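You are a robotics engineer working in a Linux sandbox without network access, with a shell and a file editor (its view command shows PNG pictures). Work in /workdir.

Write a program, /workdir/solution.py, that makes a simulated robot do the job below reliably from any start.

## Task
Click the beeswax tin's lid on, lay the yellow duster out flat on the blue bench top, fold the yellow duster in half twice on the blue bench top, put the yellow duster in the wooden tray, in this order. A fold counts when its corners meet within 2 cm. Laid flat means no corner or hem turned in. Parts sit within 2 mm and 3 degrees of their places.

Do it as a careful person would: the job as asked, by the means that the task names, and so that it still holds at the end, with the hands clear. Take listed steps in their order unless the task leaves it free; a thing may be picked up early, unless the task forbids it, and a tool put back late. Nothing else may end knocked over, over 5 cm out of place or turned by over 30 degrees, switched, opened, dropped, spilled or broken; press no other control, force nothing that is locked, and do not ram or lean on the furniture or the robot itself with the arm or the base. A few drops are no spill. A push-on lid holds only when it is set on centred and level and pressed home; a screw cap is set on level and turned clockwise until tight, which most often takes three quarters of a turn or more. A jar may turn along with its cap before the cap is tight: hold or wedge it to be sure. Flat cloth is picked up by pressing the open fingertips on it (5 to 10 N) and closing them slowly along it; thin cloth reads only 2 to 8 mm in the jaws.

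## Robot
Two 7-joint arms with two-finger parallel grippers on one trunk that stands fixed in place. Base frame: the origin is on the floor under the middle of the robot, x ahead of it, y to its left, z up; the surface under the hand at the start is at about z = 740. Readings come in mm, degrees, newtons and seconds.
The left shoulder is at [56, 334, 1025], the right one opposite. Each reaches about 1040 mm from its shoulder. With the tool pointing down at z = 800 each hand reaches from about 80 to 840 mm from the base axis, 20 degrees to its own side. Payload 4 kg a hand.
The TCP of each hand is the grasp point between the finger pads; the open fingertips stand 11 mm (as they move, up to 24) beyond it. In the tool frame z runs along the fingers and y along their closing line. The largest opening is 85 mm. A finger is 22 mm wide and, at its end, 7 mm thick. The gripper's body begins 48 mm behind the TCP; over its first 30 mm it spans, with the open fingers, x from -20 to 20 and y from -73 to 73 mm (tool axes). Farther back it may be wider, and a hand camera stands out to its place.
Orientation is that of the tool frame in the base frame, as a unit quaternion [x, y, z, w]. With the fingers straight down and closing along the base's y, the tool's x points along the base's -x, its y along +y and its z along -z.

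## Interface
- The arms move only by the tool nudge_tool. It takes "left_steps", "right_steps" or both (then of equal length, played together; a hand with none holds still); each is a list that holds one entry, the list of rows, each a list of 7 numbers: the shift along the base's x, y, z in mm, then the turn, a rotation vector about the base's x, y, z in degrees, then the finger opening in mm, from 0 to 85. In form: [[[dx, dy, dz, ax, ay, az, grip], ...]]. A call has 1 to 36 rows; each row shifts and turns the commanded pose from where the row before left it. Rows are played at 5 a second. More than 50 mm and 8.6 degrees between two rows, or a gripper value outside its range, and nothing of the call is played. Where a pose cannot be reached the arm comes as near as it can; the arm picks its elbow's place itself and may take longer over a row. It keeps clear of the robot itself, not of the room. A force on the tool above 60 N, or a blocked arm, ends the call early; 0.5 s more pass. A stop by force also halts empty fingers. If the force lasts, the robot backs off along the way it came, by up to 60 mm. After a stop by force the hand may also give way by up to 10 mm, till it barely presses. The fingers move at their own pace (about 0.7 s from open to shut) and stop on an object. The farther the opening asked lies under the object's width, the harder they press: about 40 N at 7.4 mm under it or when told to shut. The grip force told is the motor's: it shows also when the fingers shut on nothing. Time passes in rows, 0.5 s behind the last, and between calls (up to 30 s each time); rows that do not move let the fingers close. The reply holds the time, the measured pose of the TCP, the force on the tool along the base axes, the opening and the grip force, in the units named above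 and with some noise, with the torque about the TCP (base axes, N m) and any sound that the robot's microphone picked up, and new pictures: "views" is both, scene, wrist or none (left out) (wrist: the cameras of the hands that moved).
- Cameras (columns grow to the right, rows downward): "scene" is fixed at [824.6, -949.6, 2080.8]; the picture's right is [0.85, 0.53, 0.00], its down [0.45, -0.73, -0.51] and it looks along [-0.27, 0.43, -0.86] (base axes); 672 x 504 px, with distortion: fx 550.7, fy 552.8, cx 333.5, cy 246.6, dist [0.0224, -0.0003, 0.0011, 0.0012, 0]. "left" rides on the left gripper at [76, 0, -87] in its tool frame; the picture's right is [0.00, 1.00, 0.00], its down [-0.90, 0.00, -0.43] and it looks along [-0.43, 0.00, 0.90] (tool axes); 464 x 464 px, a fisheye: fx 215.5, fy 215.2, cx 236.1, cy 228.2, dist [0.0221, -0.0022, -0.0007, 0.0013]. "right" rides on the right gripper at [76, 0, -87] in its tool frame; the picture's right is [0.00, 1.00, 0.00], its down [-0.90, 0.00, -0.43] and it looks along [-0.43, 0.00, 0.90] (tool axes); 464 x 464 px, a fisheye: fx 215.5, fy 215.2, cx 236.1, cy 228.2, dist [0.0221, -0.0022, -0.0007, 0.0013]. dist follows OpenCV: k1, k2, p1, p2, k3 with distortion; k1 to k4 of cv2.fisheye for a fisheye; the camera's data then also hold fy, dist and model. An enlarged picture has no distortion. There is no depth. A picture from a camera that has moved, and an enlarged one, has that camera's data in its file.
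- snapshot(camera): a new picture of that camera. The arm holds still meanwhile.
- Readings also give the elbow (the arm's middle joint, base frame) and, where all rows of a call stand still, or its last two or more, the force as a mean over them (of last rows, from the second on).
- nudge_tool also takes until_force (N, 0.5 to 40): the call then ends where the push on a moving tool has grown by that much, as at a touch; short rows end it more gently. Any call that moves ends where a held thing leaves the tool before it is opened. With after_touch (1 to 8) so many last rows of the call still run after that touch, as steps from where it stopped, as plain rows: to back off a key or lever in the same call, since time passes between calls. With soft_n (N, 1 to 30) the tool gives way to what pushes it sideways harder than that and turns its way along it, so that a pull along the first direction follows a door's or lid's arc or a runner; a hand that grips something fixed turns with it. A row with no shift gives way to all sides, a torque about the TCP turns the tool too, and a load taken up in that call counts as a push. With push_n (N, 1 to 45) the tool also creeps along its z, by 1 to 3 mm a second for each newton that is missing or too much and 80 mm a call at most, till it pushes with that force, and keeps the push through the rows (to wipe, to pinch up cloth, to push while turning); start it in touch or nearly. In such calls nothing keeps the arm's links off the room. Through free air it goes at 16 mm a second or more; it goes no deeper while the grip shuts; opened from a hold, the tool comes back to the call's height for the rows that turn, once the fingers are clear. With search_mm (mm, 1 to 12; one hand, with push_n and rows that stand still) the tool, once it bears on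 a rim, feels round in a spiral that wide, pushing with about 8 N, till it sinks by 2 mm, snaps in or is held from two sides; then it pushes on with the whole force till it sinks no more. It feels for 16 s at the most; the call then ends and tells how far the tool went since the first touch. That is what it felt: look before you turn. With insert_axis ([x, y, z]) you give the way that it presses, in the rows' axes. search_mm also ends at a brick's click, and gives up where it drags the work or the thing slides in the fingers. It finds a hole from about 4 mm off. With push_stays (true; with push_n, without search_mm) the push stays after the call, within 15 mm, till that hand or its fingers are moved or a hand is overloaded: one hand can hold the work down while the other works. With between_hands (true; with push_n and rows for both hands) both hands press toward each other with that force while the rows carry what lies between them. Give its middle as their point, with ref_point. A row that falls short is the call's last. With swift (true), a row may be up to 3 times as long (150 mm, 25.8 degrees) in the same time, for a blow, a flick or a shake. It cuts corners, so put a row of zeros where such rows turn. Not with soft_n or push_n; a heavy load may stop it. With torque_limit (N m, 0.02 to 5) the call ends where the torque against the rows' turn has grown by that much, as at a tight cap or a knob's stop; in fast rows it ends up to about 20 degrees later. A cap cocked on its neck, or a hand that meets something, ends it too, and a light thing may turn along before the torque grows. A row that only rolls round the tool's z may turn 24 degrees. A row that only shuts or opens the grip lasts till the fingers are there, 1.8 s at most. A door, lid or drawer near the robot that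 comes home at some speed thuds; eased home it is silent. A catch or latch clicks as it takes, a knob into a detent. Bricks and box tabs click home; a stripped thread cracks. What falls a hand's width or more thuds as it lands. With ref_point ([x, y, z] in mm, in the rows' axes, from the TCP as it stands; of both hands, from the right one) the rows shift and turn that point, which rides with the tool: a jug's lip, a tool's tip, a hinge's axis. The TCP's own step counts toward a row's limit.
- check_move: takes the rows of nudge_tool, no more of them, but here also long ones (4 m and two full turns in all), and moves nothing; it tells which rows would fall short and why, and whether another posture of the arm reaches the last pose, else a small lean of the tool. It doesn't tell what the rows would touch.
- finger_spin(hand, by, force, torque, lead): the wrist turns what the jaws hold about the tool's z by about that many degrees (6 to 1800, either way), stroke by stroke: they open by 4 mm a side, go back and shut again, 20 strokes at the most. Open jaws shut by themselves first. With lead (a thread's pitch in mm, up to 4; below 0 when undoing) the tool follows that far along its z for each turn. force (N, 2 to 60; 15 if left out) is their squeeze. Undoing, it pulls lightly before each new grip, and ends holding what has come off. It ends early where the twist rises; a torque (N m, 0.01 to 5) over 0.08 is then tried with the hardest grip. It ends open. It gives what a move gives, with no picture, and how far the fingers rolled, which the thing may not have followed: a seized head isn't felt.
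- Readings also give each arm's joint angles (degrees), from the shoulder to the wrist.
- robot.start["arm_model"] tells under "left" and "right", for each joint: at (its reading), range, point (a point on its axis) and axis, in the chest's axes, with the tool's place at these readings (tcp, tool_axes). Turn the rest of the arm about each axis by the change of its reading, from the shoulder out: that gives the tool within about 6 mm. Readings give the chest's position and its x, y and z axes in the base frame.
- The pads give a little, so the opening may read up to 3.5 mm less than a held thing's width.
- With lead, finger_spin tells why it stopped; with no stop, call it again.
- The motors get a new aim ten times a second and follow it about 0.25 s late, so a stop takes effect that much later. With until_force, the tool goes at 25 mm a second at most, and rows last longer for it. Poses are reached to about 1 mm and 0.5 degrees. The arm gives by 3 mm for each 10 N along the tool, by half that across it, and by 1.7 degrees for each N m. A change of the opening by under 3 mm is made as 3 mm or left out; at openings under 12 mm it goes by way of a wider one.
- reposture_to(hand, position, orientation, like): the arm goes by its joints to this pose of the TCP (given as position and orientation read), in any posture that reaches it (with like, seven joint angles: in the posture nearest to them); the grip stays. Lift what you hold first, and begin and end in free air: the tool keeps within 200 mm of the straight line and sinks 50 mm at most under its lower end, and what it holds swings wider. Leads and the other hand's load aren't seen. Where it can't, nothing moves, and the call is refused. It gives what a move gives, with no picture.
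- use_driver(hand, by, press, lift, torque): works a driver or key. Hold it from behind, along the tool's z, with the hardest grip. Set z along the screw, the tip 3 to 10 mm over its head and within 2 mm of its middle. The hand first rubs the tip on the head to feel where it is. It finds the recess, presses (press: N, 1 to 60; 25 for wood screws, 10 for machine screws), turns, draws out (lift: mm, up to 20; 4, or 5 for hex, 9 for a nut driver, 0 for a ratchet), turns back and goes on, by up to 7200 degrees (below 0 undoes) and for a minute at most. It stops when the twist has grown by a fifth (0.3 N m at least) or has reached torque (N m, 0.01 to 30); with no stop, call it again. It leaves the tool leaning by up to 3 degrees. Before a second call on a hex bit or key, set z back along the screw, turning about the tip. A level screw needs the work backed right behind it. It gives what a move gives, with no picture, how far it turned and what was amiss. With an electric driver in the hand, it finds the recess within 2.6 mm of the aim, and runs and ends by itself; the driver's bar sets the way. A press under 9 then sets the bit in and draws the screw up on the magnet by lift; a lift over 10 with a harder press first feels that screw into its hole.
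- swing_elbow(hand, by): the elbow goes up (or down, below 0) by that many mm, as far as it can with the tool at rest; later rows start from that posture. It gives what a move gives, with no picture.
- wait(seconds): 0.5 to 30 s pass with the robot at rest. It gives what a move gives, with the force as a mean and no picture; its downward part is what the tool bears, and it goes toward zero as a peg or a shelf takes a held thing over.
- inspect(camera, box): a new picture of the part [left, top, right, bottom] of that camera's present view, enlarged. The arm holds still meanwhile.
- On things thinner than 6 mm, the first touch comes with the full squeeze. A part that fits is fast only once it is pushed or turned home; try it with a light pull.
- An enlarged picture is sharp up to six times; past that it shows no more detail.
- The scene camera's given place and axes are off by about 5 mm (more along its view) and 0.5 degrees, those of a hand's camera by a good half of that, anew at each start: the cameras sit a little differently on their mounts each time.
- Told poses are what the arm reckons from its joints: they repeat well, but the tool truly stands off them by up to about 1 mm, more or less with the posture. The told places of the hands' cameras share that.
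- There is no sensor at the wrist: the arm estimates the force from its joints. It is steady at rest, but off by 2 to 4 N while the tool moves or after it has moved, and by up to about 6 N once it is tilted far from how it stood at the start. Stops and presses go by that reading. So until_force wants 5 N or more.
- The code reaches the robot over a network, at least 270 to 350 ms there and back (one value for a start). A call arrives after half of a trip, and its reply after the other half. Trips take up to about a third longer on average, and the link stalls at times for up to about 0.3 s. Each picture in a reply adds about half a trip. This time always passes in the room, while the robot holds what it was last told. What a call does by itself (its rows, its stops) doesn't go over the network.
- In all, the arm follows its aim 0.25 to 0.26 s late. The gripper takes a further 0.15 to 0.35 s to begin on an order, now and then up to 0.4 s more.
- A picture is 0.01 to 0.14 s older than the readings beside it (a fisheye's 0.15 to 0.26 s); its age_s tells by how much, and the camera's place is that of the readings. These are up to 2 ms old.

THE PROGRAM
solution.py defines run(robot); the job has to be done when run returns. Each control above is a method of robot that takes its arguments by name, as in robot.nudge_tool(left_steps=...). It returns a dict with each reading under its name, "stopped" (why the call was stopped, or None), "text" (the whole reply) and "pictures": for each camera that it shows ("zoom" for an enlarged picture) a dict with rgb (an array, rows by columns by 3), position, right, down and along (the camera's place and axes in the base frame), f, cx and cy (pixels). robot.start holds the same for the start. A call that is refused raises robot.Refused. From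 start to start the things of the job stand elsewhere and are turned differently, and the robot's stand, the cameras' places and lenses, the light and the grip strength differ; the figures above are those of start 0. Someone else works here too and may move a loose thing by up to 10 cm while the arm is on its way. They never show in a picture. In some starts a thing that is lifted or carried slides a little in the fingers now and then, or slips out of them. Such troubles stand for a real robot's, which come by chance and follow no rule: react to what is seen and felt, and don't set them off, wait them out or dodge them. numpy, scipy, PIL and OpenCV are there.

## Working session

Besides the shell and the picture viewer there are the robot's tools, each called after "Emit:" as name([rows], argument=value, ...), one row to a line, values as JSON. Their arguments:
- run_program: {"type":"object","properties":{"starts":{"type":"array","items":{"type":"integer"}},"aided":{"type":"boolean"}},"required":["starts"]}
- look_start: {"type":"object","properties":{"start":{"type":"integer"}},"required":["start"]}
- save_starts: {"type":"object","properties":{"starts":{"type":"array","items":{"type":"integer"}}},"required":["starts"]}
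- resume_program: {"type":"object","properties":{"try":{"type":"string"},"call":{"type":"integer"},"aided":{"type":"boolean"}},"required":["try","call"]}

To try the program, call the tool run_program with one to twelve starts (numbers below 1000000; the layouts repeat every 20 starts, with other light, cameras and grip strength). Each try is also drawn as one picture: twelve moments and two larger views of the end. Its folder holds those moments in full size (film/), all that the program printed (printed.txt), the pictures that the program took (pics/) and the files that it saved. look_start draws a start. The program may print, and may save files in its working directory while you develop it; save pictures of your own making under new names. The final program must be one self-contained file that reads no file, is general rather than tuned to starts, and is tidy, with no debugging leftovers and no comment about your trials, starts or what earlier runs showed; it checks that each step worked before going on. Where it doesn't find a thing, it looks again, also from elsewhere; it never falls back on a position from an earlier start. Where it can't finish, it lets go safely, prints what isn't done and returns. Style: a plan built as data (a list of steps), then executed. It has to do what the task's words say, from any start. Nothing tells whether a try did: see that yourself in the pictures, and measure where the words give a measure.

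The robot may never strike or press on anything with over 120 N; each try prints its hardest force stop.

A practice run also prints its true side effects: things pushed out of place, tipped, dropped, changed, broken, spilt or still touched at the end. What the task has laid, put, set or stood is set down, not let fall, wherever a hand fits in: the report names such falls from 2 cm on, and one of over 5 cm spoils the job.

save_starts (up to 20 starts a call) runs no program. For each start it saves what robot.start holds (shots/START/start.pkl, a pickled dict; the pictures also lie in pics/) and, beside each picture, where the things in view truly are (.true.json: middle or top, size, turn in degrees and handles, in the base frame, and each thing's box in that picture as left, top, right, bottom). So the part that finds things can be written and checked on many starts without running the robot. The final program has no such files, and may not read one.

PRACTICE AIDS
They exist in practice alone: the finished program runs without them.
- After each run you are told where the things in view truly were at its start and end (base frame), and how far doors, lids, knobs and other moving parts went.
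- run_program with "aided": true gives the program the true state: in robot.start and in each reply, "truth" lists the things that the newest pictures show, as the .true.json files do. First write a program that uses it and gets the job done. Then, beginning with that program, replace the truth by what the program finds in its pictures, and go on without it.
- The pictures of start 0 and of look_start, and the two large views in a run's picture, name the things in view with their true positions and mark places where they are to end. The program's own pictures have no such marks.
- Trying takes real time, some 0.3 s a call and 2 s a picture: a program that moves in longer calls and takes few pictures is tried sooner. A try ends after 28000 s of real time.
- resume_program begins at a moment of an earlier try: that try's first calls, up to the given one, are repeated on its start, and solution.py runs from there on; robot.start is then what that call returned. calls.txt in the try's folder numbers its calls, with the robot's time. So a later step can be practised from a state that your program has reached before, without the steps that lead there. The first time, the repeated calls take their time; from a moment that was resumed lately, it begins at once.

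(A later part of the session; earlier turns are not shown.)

```bash
cd /workdir/dev; cat core.py; cat plan.py
```

```text
"""Close the beeswax tin, lay the duster flat, fold it twice and put it in the tray.

Lengths are in mm and angles in degrees, in the robot's base frame.
"""
import contextlib
import functools
import itertools
from collections import namedtuple

import cv2
import numpy as np
from scipy import ndimage
from scipy.spatial.transform import Rotation

HANDS = ("left", "right")
SIDE = {"left": 1, "right": -1}
SHOULDER = {"left": np.array([60.0, 330.0, 1025.0]), "right": np.array([60.0, -330.0, 1025.0])}
UP = np.array([0.0, 0.0, 1.0])
FINGER = 23.0           # from the TCP to the ends of the shut fingers
WRIST = 333.0           # from there back to the wrist
REACH = (275.0, 705.0)  # comfortable distances of the wrist from its shoulder
CAMERA = 76.0           # how far a hand's camera stands out from the fingers' axis
CAMERA_BACK = 110.0     # how far it sits behind the fingertips
HAND_WIDTH = 196.0      # the room that a hand needs there
BENCH = 740.0           # height of the bench top
BENCH_DEPTH = 570.0     # how far back from its front edge it may be used
LID, TIN, SHUT_TIN = 11.0, 28.0, 30.0    # heights of the lid, the tin, and both together
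TRAY, TRAY_RIM, TRAY_FLOOR = 240.0, 30.0, 5.0  # the tray's width and heights
DUSTER = 330.0                           # length of the duster's side
HEM_TINT = np.array([0.82, 0.35, 0.88])  # colour of its hem, as shares of its yellow
LANDING = 14.0          # height of the fingertips when they let go of a fold
PRESS = 7.5             # newtons on the fingertips while they pinch
CREEP = 0.13            # slack that slanting fingers leave between two hands, for each degree
SHALLOW = 40.0          # a pinch this narrow takes only the top layer
NARROWEST, WIDEST = 112.0, 290.0  # how far apart two hands may hold the duster
WHOLE_HEM = 210.0       # held this far apart, it hangs by a whole hem
NEARLY_OPEN = 0.68      # covering this share of its full area, it may be laid towards the front edge
POSTURE = [0, 10, 0, 100, 0, 70, 0]  # joint angles that leave every joint room
SPREAD = [13.5]


class Setback(Exception):
    """An attempt went wrong in a way that a fresh look and another try may mend."""


class Lost(Exception):
    """A thing cannot be found from anywhere, so that further tries would be of no use."""


# ---------------------------------------------------------------- geometry

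def norm(v):
    return np.linalg.norm(v, axis=-1)


def unit(v):
    return np.asarray(v, float) / max(norm(v), 1e-9)


def heading(angle):
    return np.array([np.cos(np.radians(angle)), np.sin(np.radians(angle))])


def azimuth(v):
    return float(np.degrees(np.arctan2(v[1], v[0])))


def wrap(angle):
    return (angle + 180.0) % 360.0 - 180.0


def across(v):
    """The vector turned a quarter turn to the left."""
    return np.array([-v[1], v[0]])


def above(xy, height):
    return np.array([xy[0], xy[1], BENCH + height])


def other(hand):
    return HANDS[1 - HANDS.index(hand)]


class Pose(namedtuple("Pose", "tip yaw lean")):
    """A hand's pose: where its fingertips are, the azimuth of its camera's side,
    and the level vector (in degrees) by which its fingers lean off straight down."""

    def rotation(self):
        tilt = Rotation.from_rotvec([self.lean[1], -self.lean[0], 0.0], degrees=True)
        return tilt * Rotation.from_euler("xz", [180.0, self.yaw], degrees=True)

    def behind(self, by):
        return self.tip - self.rotation().apply([0.0, 0.0, by])

    def tcp(self):
        return self.behind(FINGER)

    def shifted(self, by):
        return Pose(self.tip + by, self.yaw, self.lean)

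    def towards(self, other, share):
        return Pose(*(a + (b - a) * share for a, b in zip(self, other)))


def outward(hand, point):
    """Azimuth from the shoulder to a point; the wrist's roll is centred with the camera on this side."""
    return azimuth(point[:2] - SHOULDER[hand][:2])


def overreach(hand, tip, lean):
    angle = np.radians(norm(lean))
    wrist = tip - WRIST * np.r_[np.sin(angle) * unit(lean), -np.cos(angle)]
    distance = norm(wrist - SHOULDER[hand])
    return max(distance - REACH[1], REACH[0] - distance, 0.0)


def free_pose(hand, tip, yaw, aside=(0.0, 0.0)):
    """The most upright pose that reaches a point with ease, leaning along the arm and by `aside`."""
    way = heading(outward(hand, tip))
    least = (tip[2] - 1030.0) / 4.5
    leans = [way * angle + aside for angle in sorted(np.arange(least if least > 0 else -25.0, 66.0), key=abs)]
    return Pose(tip, yaw, min(leans, key=lambda lean: overreach(hand, tip, lean)))


def level_poses(hand, tip, yaw):
    """Poses that reach a point with both fingertips equally high, the most upright first."""
    leans = [heading(yaw) * angle for angle in sorted(range(-42, 43, 2), key=abs)]
    return [Pose(tip + UP * 0.19 * norm(lean), yaw, lean) for lean in leans if overreach(hand, tip, lean) == 0]


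def apart(first, second):
    """Whether two hands have room for each other's cameras, side by side or one over the other."""
    staggered = abs(norm(first.lean) - norm(second.lean)) >= 30
    return norm(first.behind(CAMERA_BACK) - second.behind(CAMERA_BACK)) >= HAND_WIDTH - 48 * staggered


def side_by_side(choices):
    """The most upright poses, one from each hand's list, that keep the hands apart; or None."""
    fitting = [poses for poses in itertools.product(*choices.values()) if len(poses) == 1 or apart(*poses)]
    return dict(zip(choices, min(fitting, key=lambda poses: sum(pose.lean @ pose.lean for pose in poses)))) if fitting else None


def splay(reach):
    """The lean that keeps a hand clear of the other, when it is so far from the middle between them."""
    return np.degrees(np.arcsin(max(HAND_WIDTH / 2 + 2 - reach, 0.0) / CAMERA_BACK))


def yaw_for(hand, point, closing, then=0.0):
    """The yaw that closes the jaws along a direction and leaves room to turn on by `then`."""
    centre = outward(hand, point) - then / 2
    return centre + (azimuth(closing) - centre) % 180.0 - 90.0


def parked(hand):
    tip = np.array([400.0, 480.0 * SIDE[hand], 1030.0])
    return Pose(tip, outward(hand, tip), np.zeros(2))


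def look_pose(hand, place, height, turns=(0, 50, -50, 90, -90)):
    """A pose from which the hand's camera sees a place from above, clear of the fingers."""
    way = heading(outward(hand, place))
    poses = []
    for lean, turn in itertools.product(range(0, 46, 3), turns):
        pose = Pose(above(place - way * height * np.tan(np.radians(lean)), height), azimuth(way) + turn, way * lean)
        pose = pose.shifted(np.r_[-CAMERA * heading(pose.yaw), 0.0])
        poses.append((overreach(hand, pose.tip, pose.lean) + 0.01 * lean + 0.0001 * abs(turn), pose))
    return min(poses, key=lambda entry: entry[0])[1]


# ---------------------------------------------------------------- moving

class Arms:
    """The robot's two arms, moved through lists of poses."""

    def __init__(self, robot):
        self.robot = robot
        self.state = dict(robot.start)
        self.opening = {hand: 85.0 for hand in HANDS}
        self.sounds = ""
        self.strongest = 0.0    # the hardest grip felt so far

    def call(self, control, **arguments):
        reply = getattr(self.robot, control)(**arguments)
        self.state.update(reply)
        self.strongest = max(self.strongest, *map(self.squeeze, HANDS))
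        self.sounds += "".join(line for line in reply["text"].splitlines() if "heard" in line)
        return reply

    def gap(self, hand):
        return self.state[hand + "_finger_gap"]

    def squeeze(self, hand):
        return self.state[hand + "_grip_force"]

    def pose(self, hand):
        rotation = Rotation.from_quat(self.state[hand + "_orientation"])
        along = rotation.apply(UP)
        tip = np.array(self.state[hand + "_position"]) + FINGER * along
        lean = unit(along[:2]) * np.degrees(np.arccos(np.clip(-along[2], -1, 1)))
        yaw = azimuth((rotation * Pose(tip, 0.0, lean).rotation().inv()).apply([1.0, 0.0, 0.0]))
        centre = outward(hand, tip)
        return Pose(tip, centre + wrap(yaw - centre), lean)

    def rows(self, paths, speed, turn, tilting=8.0):
        """Rows that lead each hand through its poses, the hands keeping in step."""
        now = {hand: self.pose(hand) for hand in paths}
        rows = {hand: [] for hand in paths}
        legs = [dict(zip(paths, poses)) for poses in zip(*paths.values())]
        for leg, pace in zip(legs, np.broadcast_to(speed, len(legs))):
            count = 1
            for hand, goal in leg.items():
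                tilt = norm(goal.lean - now[hand].lean)
                swing = np.hypot(goal.yaw - now[hand].yaw, tilt)
                count = max(count, 5 * norm(goal.tip - now[hand].tip) / pace, swing / turn, tilt / tilting)
            shares = np.linspace(0, 1, int(np.ceil(count)) + 1)
            for hand, goal in leg.items():
                poses = [now[hand].towards(goal, share) for share in shares]
                for a, b in zip(poses, poses[1:]):
                    spin = (b.rotation() * a.rotation().inv()).as_rotvec(degrees=True)
                    rows[hand].append([*(b.tcp() - a.tcp()), *spin, self.opening[hand]])
                now[hand] = goal
        return rows

    @staticmethod
    def steps(rows, part=slice(None)):
        return {hand + "_steps": [np.round(own[part], 3).tolist()] for hand, own in rows.items()}

    def play(self, rows, **options):
        every = np.concatenate(list(rows.values()))
        if norm(every[:, :3]).max() > 49.5 or norm(every[:, 3:6]).max() > 8.5:
            options["swift"] = True
        for first in range(0, len(every) // len(rows), 36):
            reply = self.call("nudge_tool", **self.steps(rows, slice(first, first + 36)), **options)
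            if reply["stopped"]:
                break
        return reply

    def miss(self, goals):
        return max(norm(self.pose(hand).tip - goal.tip) for hand, goal in goals.items())

    def move(self, paths, speed=200.0, turn=8.0):
        """Move through free air; a move that is cut short is a setback."""
        goals = {hand: path[-1] for hand, path in paths.items()}
        reply = self.play(self.rows(paths, speed, turn))
        if not reply["stopped"] and self.miss(goals) > 8:
            reply = self.play(self.rows({hand: [goal] for hand, goal in goals.items()}, 100.0, turn))
        if reply["stopped"] or self.miss(goals) > 25:
            raise Setback(reply["stopped"] or "an arm fell short of its goal")

    def lower(self, poses, force=8.0):
        """Go slowly to poses, ending early at a touch."""
        self.play(self.rows({hand: [pose] for hand, pose in poses.items()}, 25.0, 8.0), until_force=force)

    def lift(self, hands, by=80.0):
        """Raise the hands; two of them also draw apart."""
        now = {hand: self.pose(hand) for hand in hands}
        middle = np.mean([pose.tip[:2] for pose in now.values()], axis=0)
        self.move({hand: [pose.shifted(UP * min(by, 40)),
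                          free_pose(hand, pose.tip + np.r_[30 * unit(pose.tip[:2] - middle), by], pose.yaw, pose.lean)]
                   for hand, pose in now.items()})

    def height(self, hand):
        return self.pose(hand).tip[2] - BENCH

    def can_move(self, paths):
        reply = self.call("check_move", **self.steps(self.rows(paths, 2000.0, 60.0, 60.0)))
        return "short" not in reply["text"]

    def stay(self, hands, count=1, opening=None, **options):
        """Rows that stand still, to press or to work the fingers."""
        if opening is not None:
            self.opening.update(dict.fromkeys(hands, opening))
        return self.play({hand: [[0.0] * 6 + [self.opening[hand]]] * count for hand in hands}, **options)


# ---------------------------------------------------------------- seeing

def project(picture, points):
    """Pixel coordinates of points in the base frame."""
    axes = np.array([picture["right"], picture["down"], picture["along"]])
    local = (points - np.asarray(picture["position"])) @ axes.T
    k = picture.get("dist")
    if picture.get("model") == "fisheye":
        radius = norm(local[..., :2]) + 1e-9
        angle = np.arctan2(radius, local[..., 2])
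        scale = angle * np.polyval([k[3], k[2], k[1], k[0], 1.0], angle ** 2) / radius
    else:
        scale = 1.0 / np.maximum(local[..., 2], 1e-3)
        if picture.get("model") == "radial":
            scale = scale * np.polyval([k[1], k[0], 1.0], (norm(local[..., :2]) * scale) ** 2)
    focal = [picture["f"], picture.get("fy", picture["f"])]
    return local[..., :2] * scale[..., None] * focal + [picture["cx"], picture["cy"]]


# ---------------------------------------------------------------- planning the duster's moves

class Bite(namedtuple("Bite", "point way opening lead slant", defaults=[50.0, 0.5, 0.0])):
    """A pinch whose jaws shut along `way` and meet at `point`. With a lead of 0 both fingers sweep alike;
    with 0.5 the hand goes along, so that the inner finger rests and only the outer one sweeps.
    Fingers that slant in towards the other hand press with their corners, which takes a lower layer along."""

    def middle(self):
        return self.point - self.way * self.opening * self.lead

    def span(self, beyond=0.0, count=6):
        return self.middle() + np.outer(np.linspace(-1, 1, count), self.way * (self.opening / 2 + beyond))


class Carry:
    """One or two bites and the way that they go. On the way they turn by `turn`. Two hands end side by side,
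    with the jaws shutting along x: `width` apart, or else just as they began."""

    def __init__(self, bites, turn, width=None):
        self.bites, self.turn, self.width = bites, turn, width
        self.origin = np.mean([bite.point for bite in bites.values()], axis=0)
        self.offsets = {hand: bite.point - self.origin for hand, bite in bites.items()}
        self.turns = {hand: turn + ((90 - azimuth(bite.way) - turn) % 180 - 90) * (len(bites) > 1)
                      for hand, bite in bites.items()}
        self.poses = side_by_side({hand: self.first_poses(hand) for hand in bites})
        self.route = []     # the hands' poses, one dict after the other
        self.hung = None    # the place and height to which they first rise
        self.goal = None    # where the duster's middle will be
        self.ahead = None   # the direction of the last drag

    def first_poses(self, hand):
        bite = self.bites[hand]
        poses = level_poses(hand, above(bite.middle(), 4 - 0.0014 * bite.opening ** 2),
                            yaw_for(hand, bite.middle(), bite.way, self.turns[hand]))
        return [pose for pose in poses if not bite.slant or -pose.lean @ unit(self.offsets[hand]) > bite.slant - 1]

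    def poses_at(self, middle, height, share=1.0, lean=(0.0, 0.0)):
        """The hands' poses round a point, with a share of the turn made."""
        poses = {}
        for hand, offset in self.offsets.items():
            slant = self.bites[hand].slant
            reach, way = norm(offset) + CREEP * slant, heading(azimuth(offset) + self.turn * share)
            if self.width:
                reach += (self.width / 2 - reach) * share
                slant = splay(reach)
            tip = above(middle + way * reach, height + 0.19 * slant)
            yaw = np.clip(self.poses[hand].yaw + self.turns[hand] * share, outward(hand, tip) - 140, outward(hand, tip) + 140)
            poses[hand] = free_pose(hand, tip, yaw, lean - slant * way)
        return poses

    def go(self, *point, **options):
        self.route.append(self.poses_at(*point, **options))

    def rise(self, start, heights):
        """Lift the cloth off the bench, and only then take it aside and turn it."""
        for height, share in zip(heights, (0.0, 0.1, 0.55, 1.0)):
            self.go(self.origin + (start - self.origin) * share, height, share)
        self.hung = start, heights[-1]

    def comb(self, bench, y, hanging):
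        """Dip the hanging cloth behind the bench's front edge and pull it up over it,
        which strokes its lower corners out straight."""
        for back, height in ((-32, hanging + 40), (-32, max(hanging - 100, 55)), (22, max(hanging - 110, 48))):
            self.go(np.array([bench.front + back, y]), height, lean=(-18.0, 0.0))

    def land(self, end, ahead, trailing, floor=0.0):
        """End the drag with the wrists ahead of the fingertips, so that the pinched ridge will tip over forward."""
        self.ahead, self.goal = ahead, end - ahead * trailing
        self.go(end - ahead * 20, floor + 32, lean=ahead * -18.0)
        self.go(end, floor + LANDING, lean=ahead * -22.0)
        return self


def lay_places(bench, travel, length, width, lead, farthest=740.0):
    """End points for a drag along `travel`, each with the cost of the strip of bench that it covers."""
    ends = np.mgrid[270:800:10, -420:421:10].reshape(2, -1).T.astype(float)
    back, side = (a.ravel() for a in np.meshgrid(np.linspace(-lead, length - lead, 13), np.linspace(-0.5, 0.5, 9)))
    way = heading(travel)
    spots = ends[:, None] - np.outer(back, way) + np.outer(side * width, across(way))
    x, y = spots[..., 0], abs(spots[..., 1] + 20)
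    room = bench.room(spots)
    cramped = np.maximum(45 - room, 0) ** 2 + 4000 * (room < 6) + 2 * np.maximum(28 - bench.inside(spots), 0) ** 2
    remote = 0.01 * np.maximum(y - 170, 0) ** 2 + 0.1 * np.maximum(np.maximum(x - farthest, 350 - x), 0) ** 2
    return ends, (cramped + remote).mean(axis=1) + 0.25 * cramped.max(axis=1)


def lane(bench):
    """The y of the clearest strip for the open duster, from the bench's front edge back."""
    ys = np.arange(-260.0, 161.0, 5.0)
    strip = np.mgrid[10:431:20, -DUSTER / 2:DUSTER / 2 + 1:15].reshape(2, -1).T + [bench.front, 0]
    cramped = np.maximum(60 - bench.room(strip + np.outer(ys, [0, 1])[:, None]), 0) ** 2
    return ys[np.argmin(cramped.mean(axis=1) + cramped.max(axis=1) + 0.01 * (ys + 40) ** 2)]


# -------- spreading

def hem_pairs(duster, bench):
    """Pairs of bites on one hem, each with how promising it is and the length of hem between them."""
    for hem in duster.hems():
        along = np.r_[0, np.cumsum(norm(np.diff(hem.points, axis=0)))]
        choices = []
        for index in range(4, len(along) - 4):
            way = across(unit(hem.points[index + 4] - hem.points[index - 4]))
            bite = Bite(hem.points[index] + way * 57, way)
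            if min(along[index], along[-1] - along[index]) > 19 and bench.clearance(bite.span(4)).min() > 15:
                at_corner = np.dot(hem.cornered, [along[index] < 40, along[-1] - along[index] < 40])
                choices.append((along[index], 70 * at_corner - duster.doubt(bite), bite))
        pairs = [(b[0] - a[0] + a[1] + b[1], a, b) for a, b in itertools.combinations(choices, 2)
                 if min(b[0] - a[0], norm(a[2].point - b[2].point)) > NARROWEST and a[2].way @ b[2].way > 0.4]
        if pairs:
            promise, first, second = max(pairs, key=lambda pair: pair[0])
            hidden = max(DUSTER - 6 - along[-1], 0) if all(hem.cornered) and along[-1] > 285 else 0
            yield promise, (first[2], second[2]), second[0] - first[0] + hidden - 3


def tip_bites(duster, bench, used, opening):
    """For each place that may be a corner, the bites that would take it, each with its worth and the best first."""
    for point, inward, chance in duster.tips():
        size = opening if duster.view.read(duster.depth, point) < 12 else SHALLOW
        worth = 100 * chance - 70 * sum(norm(point - place) < 70 for place in used)
        bites = []
        for swing in (0, 40, -40, 80, -80):
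            way = heading(azimuth(inward) + swing)
            bite = Bite(point + inward * (27 + abs(swing) / 8) + way * size / 2, way, size)
            if bench.clearance(bite.span(4)).min() > 15:
                bites.append((worth - 0.3 * duster.doubt(bite) - 0.4 * abs(swing), bite))
        if bites:
            yield sorted(bites, key=lambda entry: -entry[0])


def tip_pairs(duster, tips):
    """Pairs of bites at two such places. Those with the duster's middle between them tend to be opposite corners."""
    for (first, a), (second, b) in itertools.combinations([bites[0] for bites in tips], 2):
        width = norm(a.point - b.point)
        if NARROWEST < width < WIDEST + 40:
            opposite = max(80 - norm((a.point + b.point) / 2 - duster.centre), 0) * (width / 260) ** 2
            yield 50 + first + second + 0.25 * min(width, 220) - opposite, (a, b), width


def hang_carries(bench, y, bites, width, nearly_open):
    """Ways for both hands to hang the duster up between them."""
    start = np.array([min(bench.front + 465, 880) if nearly_open and width > WHOLE_HEM else bench.front + 100, y])
    height = 350 + max(WIDEST - width, 0) * 0.35
    for left, right in sorted((bites, bites[::-1]), key=lambda pair: pair[1].point[1] - pair[0].point[1]):
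        carry = Carry({"left": left, "right": right}, wrap(90 - azimuth(left.point - right.point)), width)
        if abs(carry.turn) < 110 and carry.poses:
            carry.rise(start, (60, 230, height, height))
            yield carry


def lay_back(carry, bench, y):
    """Draw the hanging duster in over the front edge, which leaves its lower hem in full view."""
    end = np.array([min(bench.front + 420, 760), y])
    carry.comb(bench, y, 290)
    carry.go(end - [60, 0], 65)
    carry.land(end, heading(0), 110)


def lay_forward(carry, bench, y):
    """Draw the hanging duster down towards the robot until the held hem is past the front edge,
    where it can hang out its creases."""
    end = np.array([bench.front - 15, y])
    for back, height, lean in ((min(480, 880 - end[0]), 335, 0), (285, 260, 0), (60, 60, -18), (0, LANDING, -18)):
        carry.go(end + [back, 0], height, lean=(lean, 0.0))
    carry.ahead, carry.goal = heading(180), end + [130, 0]


def draw_in(duster, bench):
    """Both hands press on the far corners and slide the overhanging duster back onto the bench."""
    inner = duster.view.points[duster.depth > 30]
    shift = np.array([bench.front + DUSTER + 30 - np.percentile(duster.outline[:, 0], 90), 0.0])
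    carry = Carry({hand: Bite(inner[np.argmax(inner @ [1, side])] + shift + [0, 2 * side], heading(90), 30.0, 0.0)
                   for hand, side in SIDE.items()}, 0.0)
    if carry.poses:
        carry.route, carry.goal = [carry.poses], np.array([bench.front + 30 + DUSTER / 2, duster.centre[1]])
        carry.poses = {hand: pose.shifted(-np.r_[shift + [0, 2 * SIDE[hand]], 0]) for hand, pose in carry.poses.items()}
        yield carry


def single_carries(bench, bite, flip):
    """Ways for one hand to hang the duster up by one point and draw it out long on the bench."""
    for hand in sorted(HANDS, key=lambda hand: -SIDE[hand] * bite.point[1]):
        options = []
        for travel in range(0, 360, 15):
            ends, costs = lay_places(bench, travel, 470, 220, 75)
            starts = ends - heading(travel) * 480
            far = norm(starts - SHOULDER[hand][:2])
            fits = ((far > 340) & (far < 850) & (norm(ends - SHOULDER[hand][:2]) < 740) & (SIDE[hand] * starts[:, 1] > -220)
                    & (starts[:, 0] > max(bench.front, 300)) & (starts[:, 0] < bench.front + BENCH_DEPTH - 20))
            turn = wrap(travel + 180 * (not flip) - azimuth(bite.way))
            costs = costs + 120 * heading(travel)[0] ** 2 + 2 * max(abs(turn) - 110, 0) + 1e4 * ~fits
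            options.append((costs.min(), heading(travel), turn, ends[np.argmin(costs)]))
        _, way, turn, end = min(options, key=lambda option: option[0])
        carry = Carry({hand: bite}, turn)
        if carry.poses:
            carry.rise(end - way * 480, (80, 300, 450, 480))
            carry.go(end - way * 50, 60)
            yield carry.land(end, way, 170)


# -------- folding

def fold_carries(duster, bench, ends, opening, grips, goal):
    """Ways to lay two opposite edges on each other: both hands pinch the line midway between them near its ends,
    hang both halves from it and draw them down one on the other. `grips` holds the inset and the slant
    for an end that is a fold and for one that is a hem."""
    way = unit(ends[0].inward - ends[1].inward)
    bites = []
    for end, inward in zip(duster.chord((ends[0].middle + ends[1].middle) / 2, across(way)), (across(way), -across(way))):
        inset, slant = grips[int(duster.hemmed[norm(duster.outline - end) < 40].mean() > 0.5)]
        bites.append(Bite(end + inward * inset, way, opening, 0.0, slant))
    hanging = DUSTER / 2 + 9 - opening / 2
    for left, right in sorted((bites, bites[::-1]), key=lambda pair: (pair[1].point - pair[0].point) @ [-0.3, 1.0]):
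        carry = Carry({"left": left, "right": right}, wrap(90 - azimuth(left.point - right.point)))
        if abs(carry.turn) < 125 and carry.poses:
            carry.rise(np.array([bench.front + 80, goal[1]]), (100, hanging + 40, hanging + 45, hanging + 45))
            carry.comb(bench, goal[1], hanging)
            yield carry.land(goal + [hanging - 92, 0], heading(0), hanging - 92)


def first_folds(duster, bench):
    edges, goal = duster.edges(), np.array([max(bench.front + 145, 440), lane(bench)])
    for ends in sorted((edges[0::2], edges[1::2]), key=lambda ends: -abs(ends[0].inward[0])):
        yield from fold_carries(duster, bench, ends, 50.0, [(24, 0), (24, 0)], goal)


def second_folds(duster, bench):
    edges, goal = duster.edges(), np.array([bench.front + 140, min(lane(bench) + 40, 30)])
    ends = min(edges[0::2], edges[1::2], key=lambda ends: ends[0].length + ends[1].length)
    yield from fold_carries(duster, bench, ends, 78.0, [(23, 0), (40, 30)], goal)


def tray_carries(duster, tray):
    """The right hand ploughs up a folded side, with all four layers in it, and tows the duster in over the tray's rim."""
    way = heading(tray.yaw - 90)
    folds = sorted(duster.edges(), key=lambda edge: edge.hemmed)[:2]
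    fold = min(folds, key=lambda edge: edge.inward[0])
    first, last = duster.chord(fold.middle, fold.inward)
    bite = Bite(first + fold.inward * 74, fold.inward, 80.0)
    carry = Carry({"right": bite}, wrap(azimuth(way) - azimuth(-fold.inward)))
    if carry.poses:
        gate = tray.centre - way * (TRAY / 2 + 50)
        for part, height, share in ((0.0, 30, 0.0), (0.35, 34, 0.5), (0.7, 52, 0.85), (1.0, 85, 1.0)):
            carry.go(bite.point + (gate - bite.point) * part, height, share)
        carry.go(tray.centre - way * 80, 85)
        beyond = norm(last - first) / 2 - 54
        yield carry.land(tray.centre + way * beyond, way, beyond, TRAY_FLOOR + 4)
```

```bash
cd /workdir/dev; cat see.py
```

```text
class TopView:
    """Pictures redrawn, each over the one before, as a map of a level plane with columns along x and rows along y."""

    def __init__(self, pictures, low, high, step=1.0, height=0.0):
        self.low, self.step = np.asarray(low, float), step
        self.eye = np.asarray(pictures[0]["position"])
        self.points = np.dstack(np.meshgrid(*(np.arange(a, b, step) for a, b in zip(low, high))))
        plane = np.dstack([self.points, np.full(self.points.shape[:2], BENCH + height)])
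        self.rgb = np.zeros(plane.shape, np.uint8)
        self.seen = np.zeros(plane.shape[:2], bool)
        for picture in pictures:
            pixels = project(picture, plane).astype(np.float32)
            seen = np.all((pixels > 1) & (pixels < np.subtract(picture["rgb"].shape[1::-1], 2)), axis=-1)
            if picture.get("model") == "fisheye":
                from_middle = pixels - [picture["cx"], picture["cy"]]
                seen &= (norm(from_middle) < 215) & (from_middle[..., 1] < 24)
            rgb = cv2.remap(cv2.GaussianBlur(picture["rgb"], (0, 0), 0.5), pixels, None, cv2.INTER_LINEAR)
            shared = seen & self.seen
            gain = self.rgb[shared].sum(axis=0) / (rgb[shared].sum(axis=0) + 1.0) if shared.any() else 1.0
            self.rgb[seen] = np.clip(rgb[seen] * gain, 0, 255)
            self.seen |= seen
        hue, saturation, value = cv2.split(cv2.cvtColor(self.rgb, cv2.COLOR_RGB2HSV))
        self.blue = (hue > 82) & (hue < 118) & (saturation > 35) & (value > 25)
        self.yellow = (hue > 13) & (hue < 38) & (saturation > np.maximum(322 - 8.0 * hue, 85)) & (value > 40)
        red, green, blue = cv2.split(self.rgb.astype(np.float32))
        self.warmth = (red - blue) / (red + blue + 10) * (green > blue - 3)

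    def place(self, pixels):
        return self.low + self.step * np.asarray(pixels, float)

    def read(self, layer, points):
        pixels = np.round((points - self.low) / self.step).astype(int)
        pixels = np.clip(pixels, 0, [layer.shape[1] - 1, layer.shape[0] - 1])
        return layer[pixels[..., 1], pixels[..., 0]]

    def depth(self, mask):
        """How far each place lies inside a mask."""
        return np.minimum(cv2.distanceTransform(mask.astype(np.uint8), cv2.DIST_L2, 5), 1e4) * self.step

    def grown(self, mask, by):
        return self.depth(~mask) <= by if by > 0 else self.depth(mask) > -by

    def behind_tin(self, place):
        """The part of the bench that the shut tin hides."""
        top = place + (place - self.eye[:2]) * SHUT_TIN / (self.eye[2] - BENCH - SHUT_TIN)
        return (norm(self.points - place) < 31) | (norm(self.points - top) < 36)

    def cloth(self, bench):
        """The duster's mask (the largest yellow patch on the bench, with its hem) and how much of the hem's red shows."""
        possible = bench.inside(self.points) > -25
        if bench.tin is not None:
            possible &= ~self.behind_tin(bench.tin)
        solid = self.grown(self.grown(self.yellow & possible, -3), 3)
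        body = largest(self.grown(solid, 7)) & solid
        around = self.grown(body, 22) & ~self.grown(body, 9) & self.seen
        if not body.any() or not around.any():
            return body, body
        if self.blue[around].mean() > 0.25:
            around &= self.blue
        yellow, ground = np.median(self.rgb[body], axis=0), np.median(self.rgb[around], axis=0)
        shares = self.rgb @ np.linalg.pinv([yellow, ground, yellow * HEM_TINT])
        shares /= np.maximum(shares.sum(axis=-1, keepdims=True), 0.2)
        coloured = (shares[..., 1] < 0.5) & (shares[..., 0] + shares[..., 2] > 0.3)
        mask = filled(largest(self.grown(body, 11) & coloured & possible))
        return mask, mask * shares[..., 2]


def largest(mask):
    count, labels, stats, _ = cv2.connectedComponentsWithStats(mask.astype(np.uint8))
    return labels == 1 + np.argmax(stats[1:, cv2.CC_STAT_AREA]) if count > 1 else mask


def contours(mask):
    found, _ = cv2.findContours(mask.astype(np.uint8), cv2.RETR_EXTERNAL, cv2.CHAIN_APPROX_NONE)
    return [contour[:, 0] for contour in found]


def filled(mask):
    return cv2.fillPoly(np.zeros(mask.shape, np.uint8), contours(mask), 1) > 0 if mask.any() else mask


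Disc = namedtuple("Disc", "place lettered")


def find_discs(picture, bench, around, height, reach=320.0):
    """The round, warm-coloured tops in view, the nearest first: the tin's plain wax and the lid's lettered label."""
    view = TopView([picture], around - reach, around + reach, 1.5, height)
    warm = filled((view.warmth > 0.1) & (bench.inside(view.points) > -25))
    depth = view.depth(warm)
    peaks, count = ndimage.label((depth == ndimage.maximum_filter(depth, 27)) & (depth > 18) & (depth < 34))
    value = view.rgb.max(axis=-1)
    print_shade = cv2.morphologyEx(value, cv2.MORPH_BLACKHAT, np.ones((9, 9), np.uint8)) / (value + 1.0)
    circle = heading(np.arange(0, 360, 10)).T
    discs = []
    for label in range(1, count + 1):
        place = view.points[peaks == label].mean(axis=0)
        ring = place + circle * (depth[peaks == label].max() + 11)
        if view.read(view.seen & ~warm, ring).mean() > 0.72 and all(norm(place - disc.place) > 30 for disc in discs):
            discs.append(Disc(place, bool(np.percentile(print_shade[norm(view.points - place) < 16], 90) > 0.13)))
    return sorted(discs, key=lambda disc: norm(disc.place - around))


def disc_middle(picture, near, height):
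    """The exact middle of a warm-coloured top, from a circle fitted to its edge."""
    view = TopView([picture], near - 42, near + 42, 0.25, height)
    level = np.median(view.warmth[norm(view.points - near) < 15])
    top = filled(largest(view.grown(view.grown(view.warmth > max(level / 2, 0.05), -2), 2)))
    if top.sum() * view.step ** 2 < 1000:
        raise Setback("the tin or its lid is not where it was seen")
    edge = view.place(contours(top)[0]) - near
    fits = np.ones(len(edge), bool)
    for _ in range(6):
        solution = np.linalg.lstsq(np.c_[2 * edge[fits], np.ones(fits.sum())], norm(edge[fits]) ** 2, rcond=None)[0]
        miss = abs(norm(edge - solution[:2]) - np.sqrt(solution[2] + solution[:2] @ solution[:2]))
        fits = miss <= max(np.percentile(miss, 70), 0.3)
    return near + solution[:2]


Tray = namedtuple("Tray", "centre yaw match")


def find_tray(picture, around):
    """The square that best has wood just inside its edge and blue bench just outside."""
    view = TopView([picture], around - 300, around + 300, 3.0, TRAY_RIM)
    contrast = (view.seen & (view.warmth > 0.03)).astype(np.float32) - (view.seen & view.blue)
    offsets = np.dstack(np.meshgrid(*[np.arange(-62, 63) * view.step] * 2))
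    trays = []
    for yaw in range(-44, 46, 2):
        beyond = np.maximum(abs(offsets @ heading(yaw)), abs(offsets @ heading(yaw + 90))) - TRAY / 2
        rim = -np.sign(beyond) * (abs(beyond) < 12)
        match = cv2.filter2D(contrast, -1, rim / abs(rim).sum(), borderType=cv2.BORDER_CONSTANT)
        _, best, _, pixel = cv2.minMaxLoc(match)
        trays.append(Tray(view.place(pixel), yaw, best))
    return max(trays, key=lambda tray: tray.match)


Edge = namedtuple("Edge", "middle inward length hemmed")
Hem = namedtuple("Hem", "points cornered")  # the points run with the cloth on their left; is each end a corner?


class Duster:
    """The duster as one view from above shows it. Its outline runs anticlockwise."""

    SPACING = 4.0

    def __init__(self, view, bench):
        self.view = view
        self.mask, tint = view.cloth(bench)
        self.red = tint > 0.3
        self.area = self.mask.sum() * view.step ** 2
        if self.area < 8000:
            raise Setback("the duster is not in view")
        self.centre = view.points[self.mask].mean(axis=0)
        self.depth = view.depth(self.mask)
        contour = ndimage.gaussian_filter1d(view.place(contours(self.mask)[0][::-1]), 1.5, axis=0, mode="wrap")
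        travel = np.r_[0, np.cumsum(norm(np.diff(contour, axis=0)))]
        self.outline = contour[np.searchsorted(travel, np.arange(0, travel[-1], self.SPACING))]
        self.hemmed = ndimage.median_filter(view.read(view.grown(self.red, 4.5), self.outline), 5, mode="wrap")
        self.inner_hem = self.red & view.grown(self.mask, -11)
        self.redness = cv2.GaussianBlur(np.clip(4 * tint - 0.5, 0, 1), (0, 0), 1.5 / view.step)

    def angles(self, reach):
        """The inner angle at each point of the outline, and the direction that halves it."""
        ahead, behind = (np.roll(self.outline, shift, axis=0) - self.outline for shift in (-reach, reach))
        ahead, behind = (np.degrees(np.arctan2(way[:, 1], way[:, 0])) for way in (ahead, behind))
        inner = (behind - ahead) % 360
        return inner, ahead + inner / 2

    def rays(self, points, azimuths, length):
        """How red it is at steps along rays from points."""
        steps = heading(azimuths).T[:, None] * np.linspace(3, length, 8)[:, None]
        return self.view.read(self.redness, points[..., None, None, :] + steps)

    def hem_corners(self):
        """Where two hems meet square: the place and the hems' azimuths, with the cloth between them anticlockwise."""
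        points = self.view.points[self.redness > 0.4]
        reds = np.sort(self.rays(points, np.arange(0, 360, 10), 26), axis=-1)
        arms = reds[..., :3].mean(axis=-1) - 0.8 * np.roll(reds[..., 1:7].mean(axis=-1), 18, axis=1)
        scores = np.stack([np.minimum(arms, np.roll(arms, -gap, axis=1)) for gap in range(7, 12)], axis=-1)
        found = []
        while scores.size and scores.max() > 0.3:
            index, first, gap = np.unravel_index(scores.argmax(), scores.shape)
            point, legs = points[index], np.array([first, first + 7 + gap]) * 10.0
            scores[norm(points - point) < 20] = 0
            outer, inner = sorted(self.view.read(self.depth, point + heading(legs).T * 24))
            doubles_back = self.view.read(self.depth, point) < 8 and outer < 7 and inner > 14
            if self.view.read(self.mask, point + heading(legs.mean()) * 20) and not doubles_back:
                found.append((point, legs))
        return found

    def trace(self, point, way):
        """Follow a hem for as long as it runs on without a bend."""
        points, ways = [point], [way]
        turns = np.arange(-21, 22, 7)
        while len(points) < 90:
            scores = self.rays(points[-1], ways[-1] + turns, 12).mean(axis=-1) - 0.002 * abs(turns)
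            way = ways[-1] + turns[np.argmax(scores)]
            if scores.max() < 0.25 or abs(way - np.median(ways[-16:])) > 36 or abs(way - np.median(ways[:10])) > 55:
                break
            points.append(points[-1] + self.SPACING * heading(way))
            ways.append(way)
        return points

    def hems(self):
        """The lengths of hem of which it is plain on which side their cloth lies."""
        runs = []
        for point, (first, second) in self.hem_corners:
            runs += [self.trace(point, first), self.trace(point, second)[::-1]]
        angles, inward = self.angles(5)
        for index in np.flatnonzero(self.hemmed & (abs(angles - 180) < 15))[::3]:
            point = self.outline[index] + heading(inward[index]) * 2
            if all(norm(run - point).min() > 8 for run in runs):
                runs.append(self.trace(point, inward[index] + 90)[:0:-1] + self.trace(point, inward[index] - 90))
        hems = []
        for run in sorted(map(np.array, runs), key=len, reverse=True):
            if len(run) > 20 and all(norm(hem.points - run[len(run) // 2]).min() > 6 for hem in hems):
                near = [[point for point, _ in self.hem_corners if norm(point - end) < 14] for end in run[[0, -1]]]
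                run[[0, -1]] = [points[0] if points else end for points, end in zip(near, run[[0, -1]])]
                hems.append(Hem(run, [bool(points) for points in near]))
        return hems

    def seams(self):
        """Where one layer ends on another, as a line of hem or of shadow shows."""
        green = cv2.GaussianBlur(self.view.rgb[..., 1].astype(np.float32), (0, 0), 1.0)
        dark = cv2.morphologyEx(green, cv2.MORPH_BLACKHAT, np.ones((13, 13), np.uint8))
        return (self.red | (dark > 0.16 * (green + dark + 1))) & self.view.grown(self.mask, -7)

    def doubt(self, bite):
        """How much speaks against a bite taking just one layer: seams between the fingers, or a fold close by."""
        patch = bite.span(3, 24)[:, None] + np.outer(np.linspace(-11, 11, 7), across(bite.way))
        crossed = self.view.read(self.seams, patch[3:]).any(axis=0).mean()
        folds = self.outline[~self.hemmed]
        from_fold = norm(bite.span()[:, None] - folds).min(initial=99.0)
        return 90 * crossed + 300 * (1 - self.view.read(self.mask, patch[4:]).mean()) + 1.6 * max(45 - from_fold, 0)

    def tips(self):
        """Places that may be corners: each with its way inward and the chance that it is one."""
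        angles, halfway = self.angles(9)
        tips = [(point, heading(legs.mean()), 1.0 if self.view.read(self.depth, point) < 12 else 0.55)
                for point, legs in self.hem_corners]
        for index in np.flatnonzero((angles == ndimage.minimum_filter1d(angles, 13, mode="wrap")) & (angles < 150)):
            hems = sum(self.hemmed.take(index + side * np.arange(2, 11), mode="wrap").mean() > 0.7 for side in (1, -1))
            chance = np.interp(angles[index], *[([0, 150], [0, 0]), ([65, 85], [0.6, 0.2]), ([110, 150], [0.85, 0.2])][hems])
            if all(norm(point - self.outline[index]) > 16 for point, _ in self.hem_corners):
                tips.append((self.outline[index], heading(halfway[index]), chance))
        return tips

    def corners(self):
        """The four corners of the rectangle that the outline comes nearest to, anticlockwise."""
        box = cv2.boxPoints(cv2.minAreaRect(self.outline.astype(np.float32)))
        box = box[np.argsort([azimuth(corner - self.centre) for corner in box])]
        return np.array([self.outline[np.argmax(self.outline @ unit(unit(corner - box[i - 1]) + unit(corner - box[i - 3])))]
                         for i, corner in enumerate(box)])

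    def worst_corner(self):
        """The corner of that rectangle which the outline fills least."""
        box = cv2.boxPoints(cv2.minAreaRect(self.outline.astype(np.float32)))
        return max(box, key=lambda corner: norm(self.outline - corner).min())

    def edges(self):
        """The sides between those corners, each as the line that its middle part follows."""
        corners = self.corners()
        edges = []
        for first, second in zip(corners, np.roll(corners, -1, axis=0)):
            middle, along, length = (first + second) / 2, unit(second - first), norm(second - first)
            ahead, inward = (self.outline - middle) @ along, (self.outline - middle) @ across(along)
            on_edge = (abs(inward) < 25) & (abs(ahead) < 0.4 * length)
< truncated lines 270-310 >
...:, 0] < 75), 0]
            far = outline[(abs(outline[:, 1] - 42) < 25) & (outline[:, 0] > 100), 0]
            if len(hems) < 20 or len(far) == 0:
                return np.inf
            spreads.append(max(np.percentile(hems, 97) - near - 4, 2 * (np.median(far) - near - 170), 0))
        return norm(spreads)

    def overhangs(self, bench):
        """Whether it lies open with one hem hanging over the bench's front edge."""
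        ys = self.outline[self.outline[:, 0] < bench.front + 10, 1]
        return self.area > 0.55 * DUSTER ** 2 and len(ys) > 0 and np.ptp(ys) > 220

    def is_packet(self):
        return 0.85 * np.prod(cv2.minAreaRect(self.outline.astype(np.float32))[1]) < self.area < 0.6 * DUSTER ** 2

    def lies_in(self, tray):
        return max(abs((self.outline - tray.centre) @ heading(tray.yaw + turn)).max() for turn in (0, 90)) < TRAY / 2 - 3

    def lies_flat(self):
        return self.is_rectangle(DUSTER, DUSTER, 10, 25) and self.hemmed.mean() > 0.96 and not self.flaps(11)

    def folded_once(self):
        return self.is_rectangle(DUSTER, DUSTER / 2, 25, 22) and not self.flaps(16)

    def folded_twice(self):
        return self.is_rectangle(DUSTER / 2, DUSTER / 2, 30, 28) and self.corner_spread() < SPREAD[0]


class Bench:
    """A map of where the bench top is bare, kept up from the pictures of the hand cameras."""

    LOW, HIGH, STEP = (150.0, -800.0), (1110.0, 800.0), 4.0

    def __init__(self, pictures):
        views = [TopView([picture], self.LOW, self.HIGH, self.STEP) for picture in pictures]
        top = largest(np.any([view.blue & view.seen for view in views], axis=0))
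        if top.sum() * self.STEP ** 2 < 100000:
            raise Setback("the bench top is not in view")
        x, y = views[0].points[..., 0], views[0].points[..., 1]
        self.front = float(np.percentile(x[0, top.argmax(axis=1)][top.sum(axis=1) > 20], 45))
        self.ends = np.percentile(y[top & (x < self.front + 300)], [0.2, 99.8])
        self.tin = None
        self.bare = abs(y - self.ends.mean()) < 290
        for picture in pictures:
            self.update(picture)

    def spot(self, back, aside):
        """The place that lies so far back from the middle of the front edge, and so far to the left."""
        return np.array([self.front + back, self.ends.mean() + aside])

    def inside(self, points):
        """How far points lie inside the bench top's edges."""
        x, y = points[..., 0], points[..., 1]
        return np.min([x - self.front, self.front + BENCH_DEPTH - x, y - self.ends[0], self.ends[1] - y], axis=0)

    def update(self, picture):
        if self.tin is not None:
            discs = find_discs(picture, self, self.tin, SHUT_TIN, 170.0)
            self.tin = next((disc.place for disc in discs if disc.lettered), self.tin)
        view = self.view = TopView([picture], self.LOW, self.HIGH, self.STEP)
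        cloth = view.cloth(self)[0]
        fresh = view.seen & ~view.grown(cloth, 8) if cloth.sum() * self.STEP ** 2 > 8000 else view.seen
        self.bare[fresh] = view.grown(view.grown(view.blue, 8), -8)[fresh]
        self.bare |= view.seen & ~fresh & ~view.grown(view.grown(~self.bare, -45), 70)
        free = self.bare | (self.inside(view.points) < 12)
        if self.tin is not None:
            free &= norm(view.points - self.tin) > 32
        self.distances = view.depth(free)

    def room(self, points):
        """How far points lie from the other things on the bench."""
        return self.view.read(self.distances, points)

    def clearance(self, points):
        """How far points lie from those things and from the edges."""
        return np.minimum(self.room(points), self.inside(points))
```

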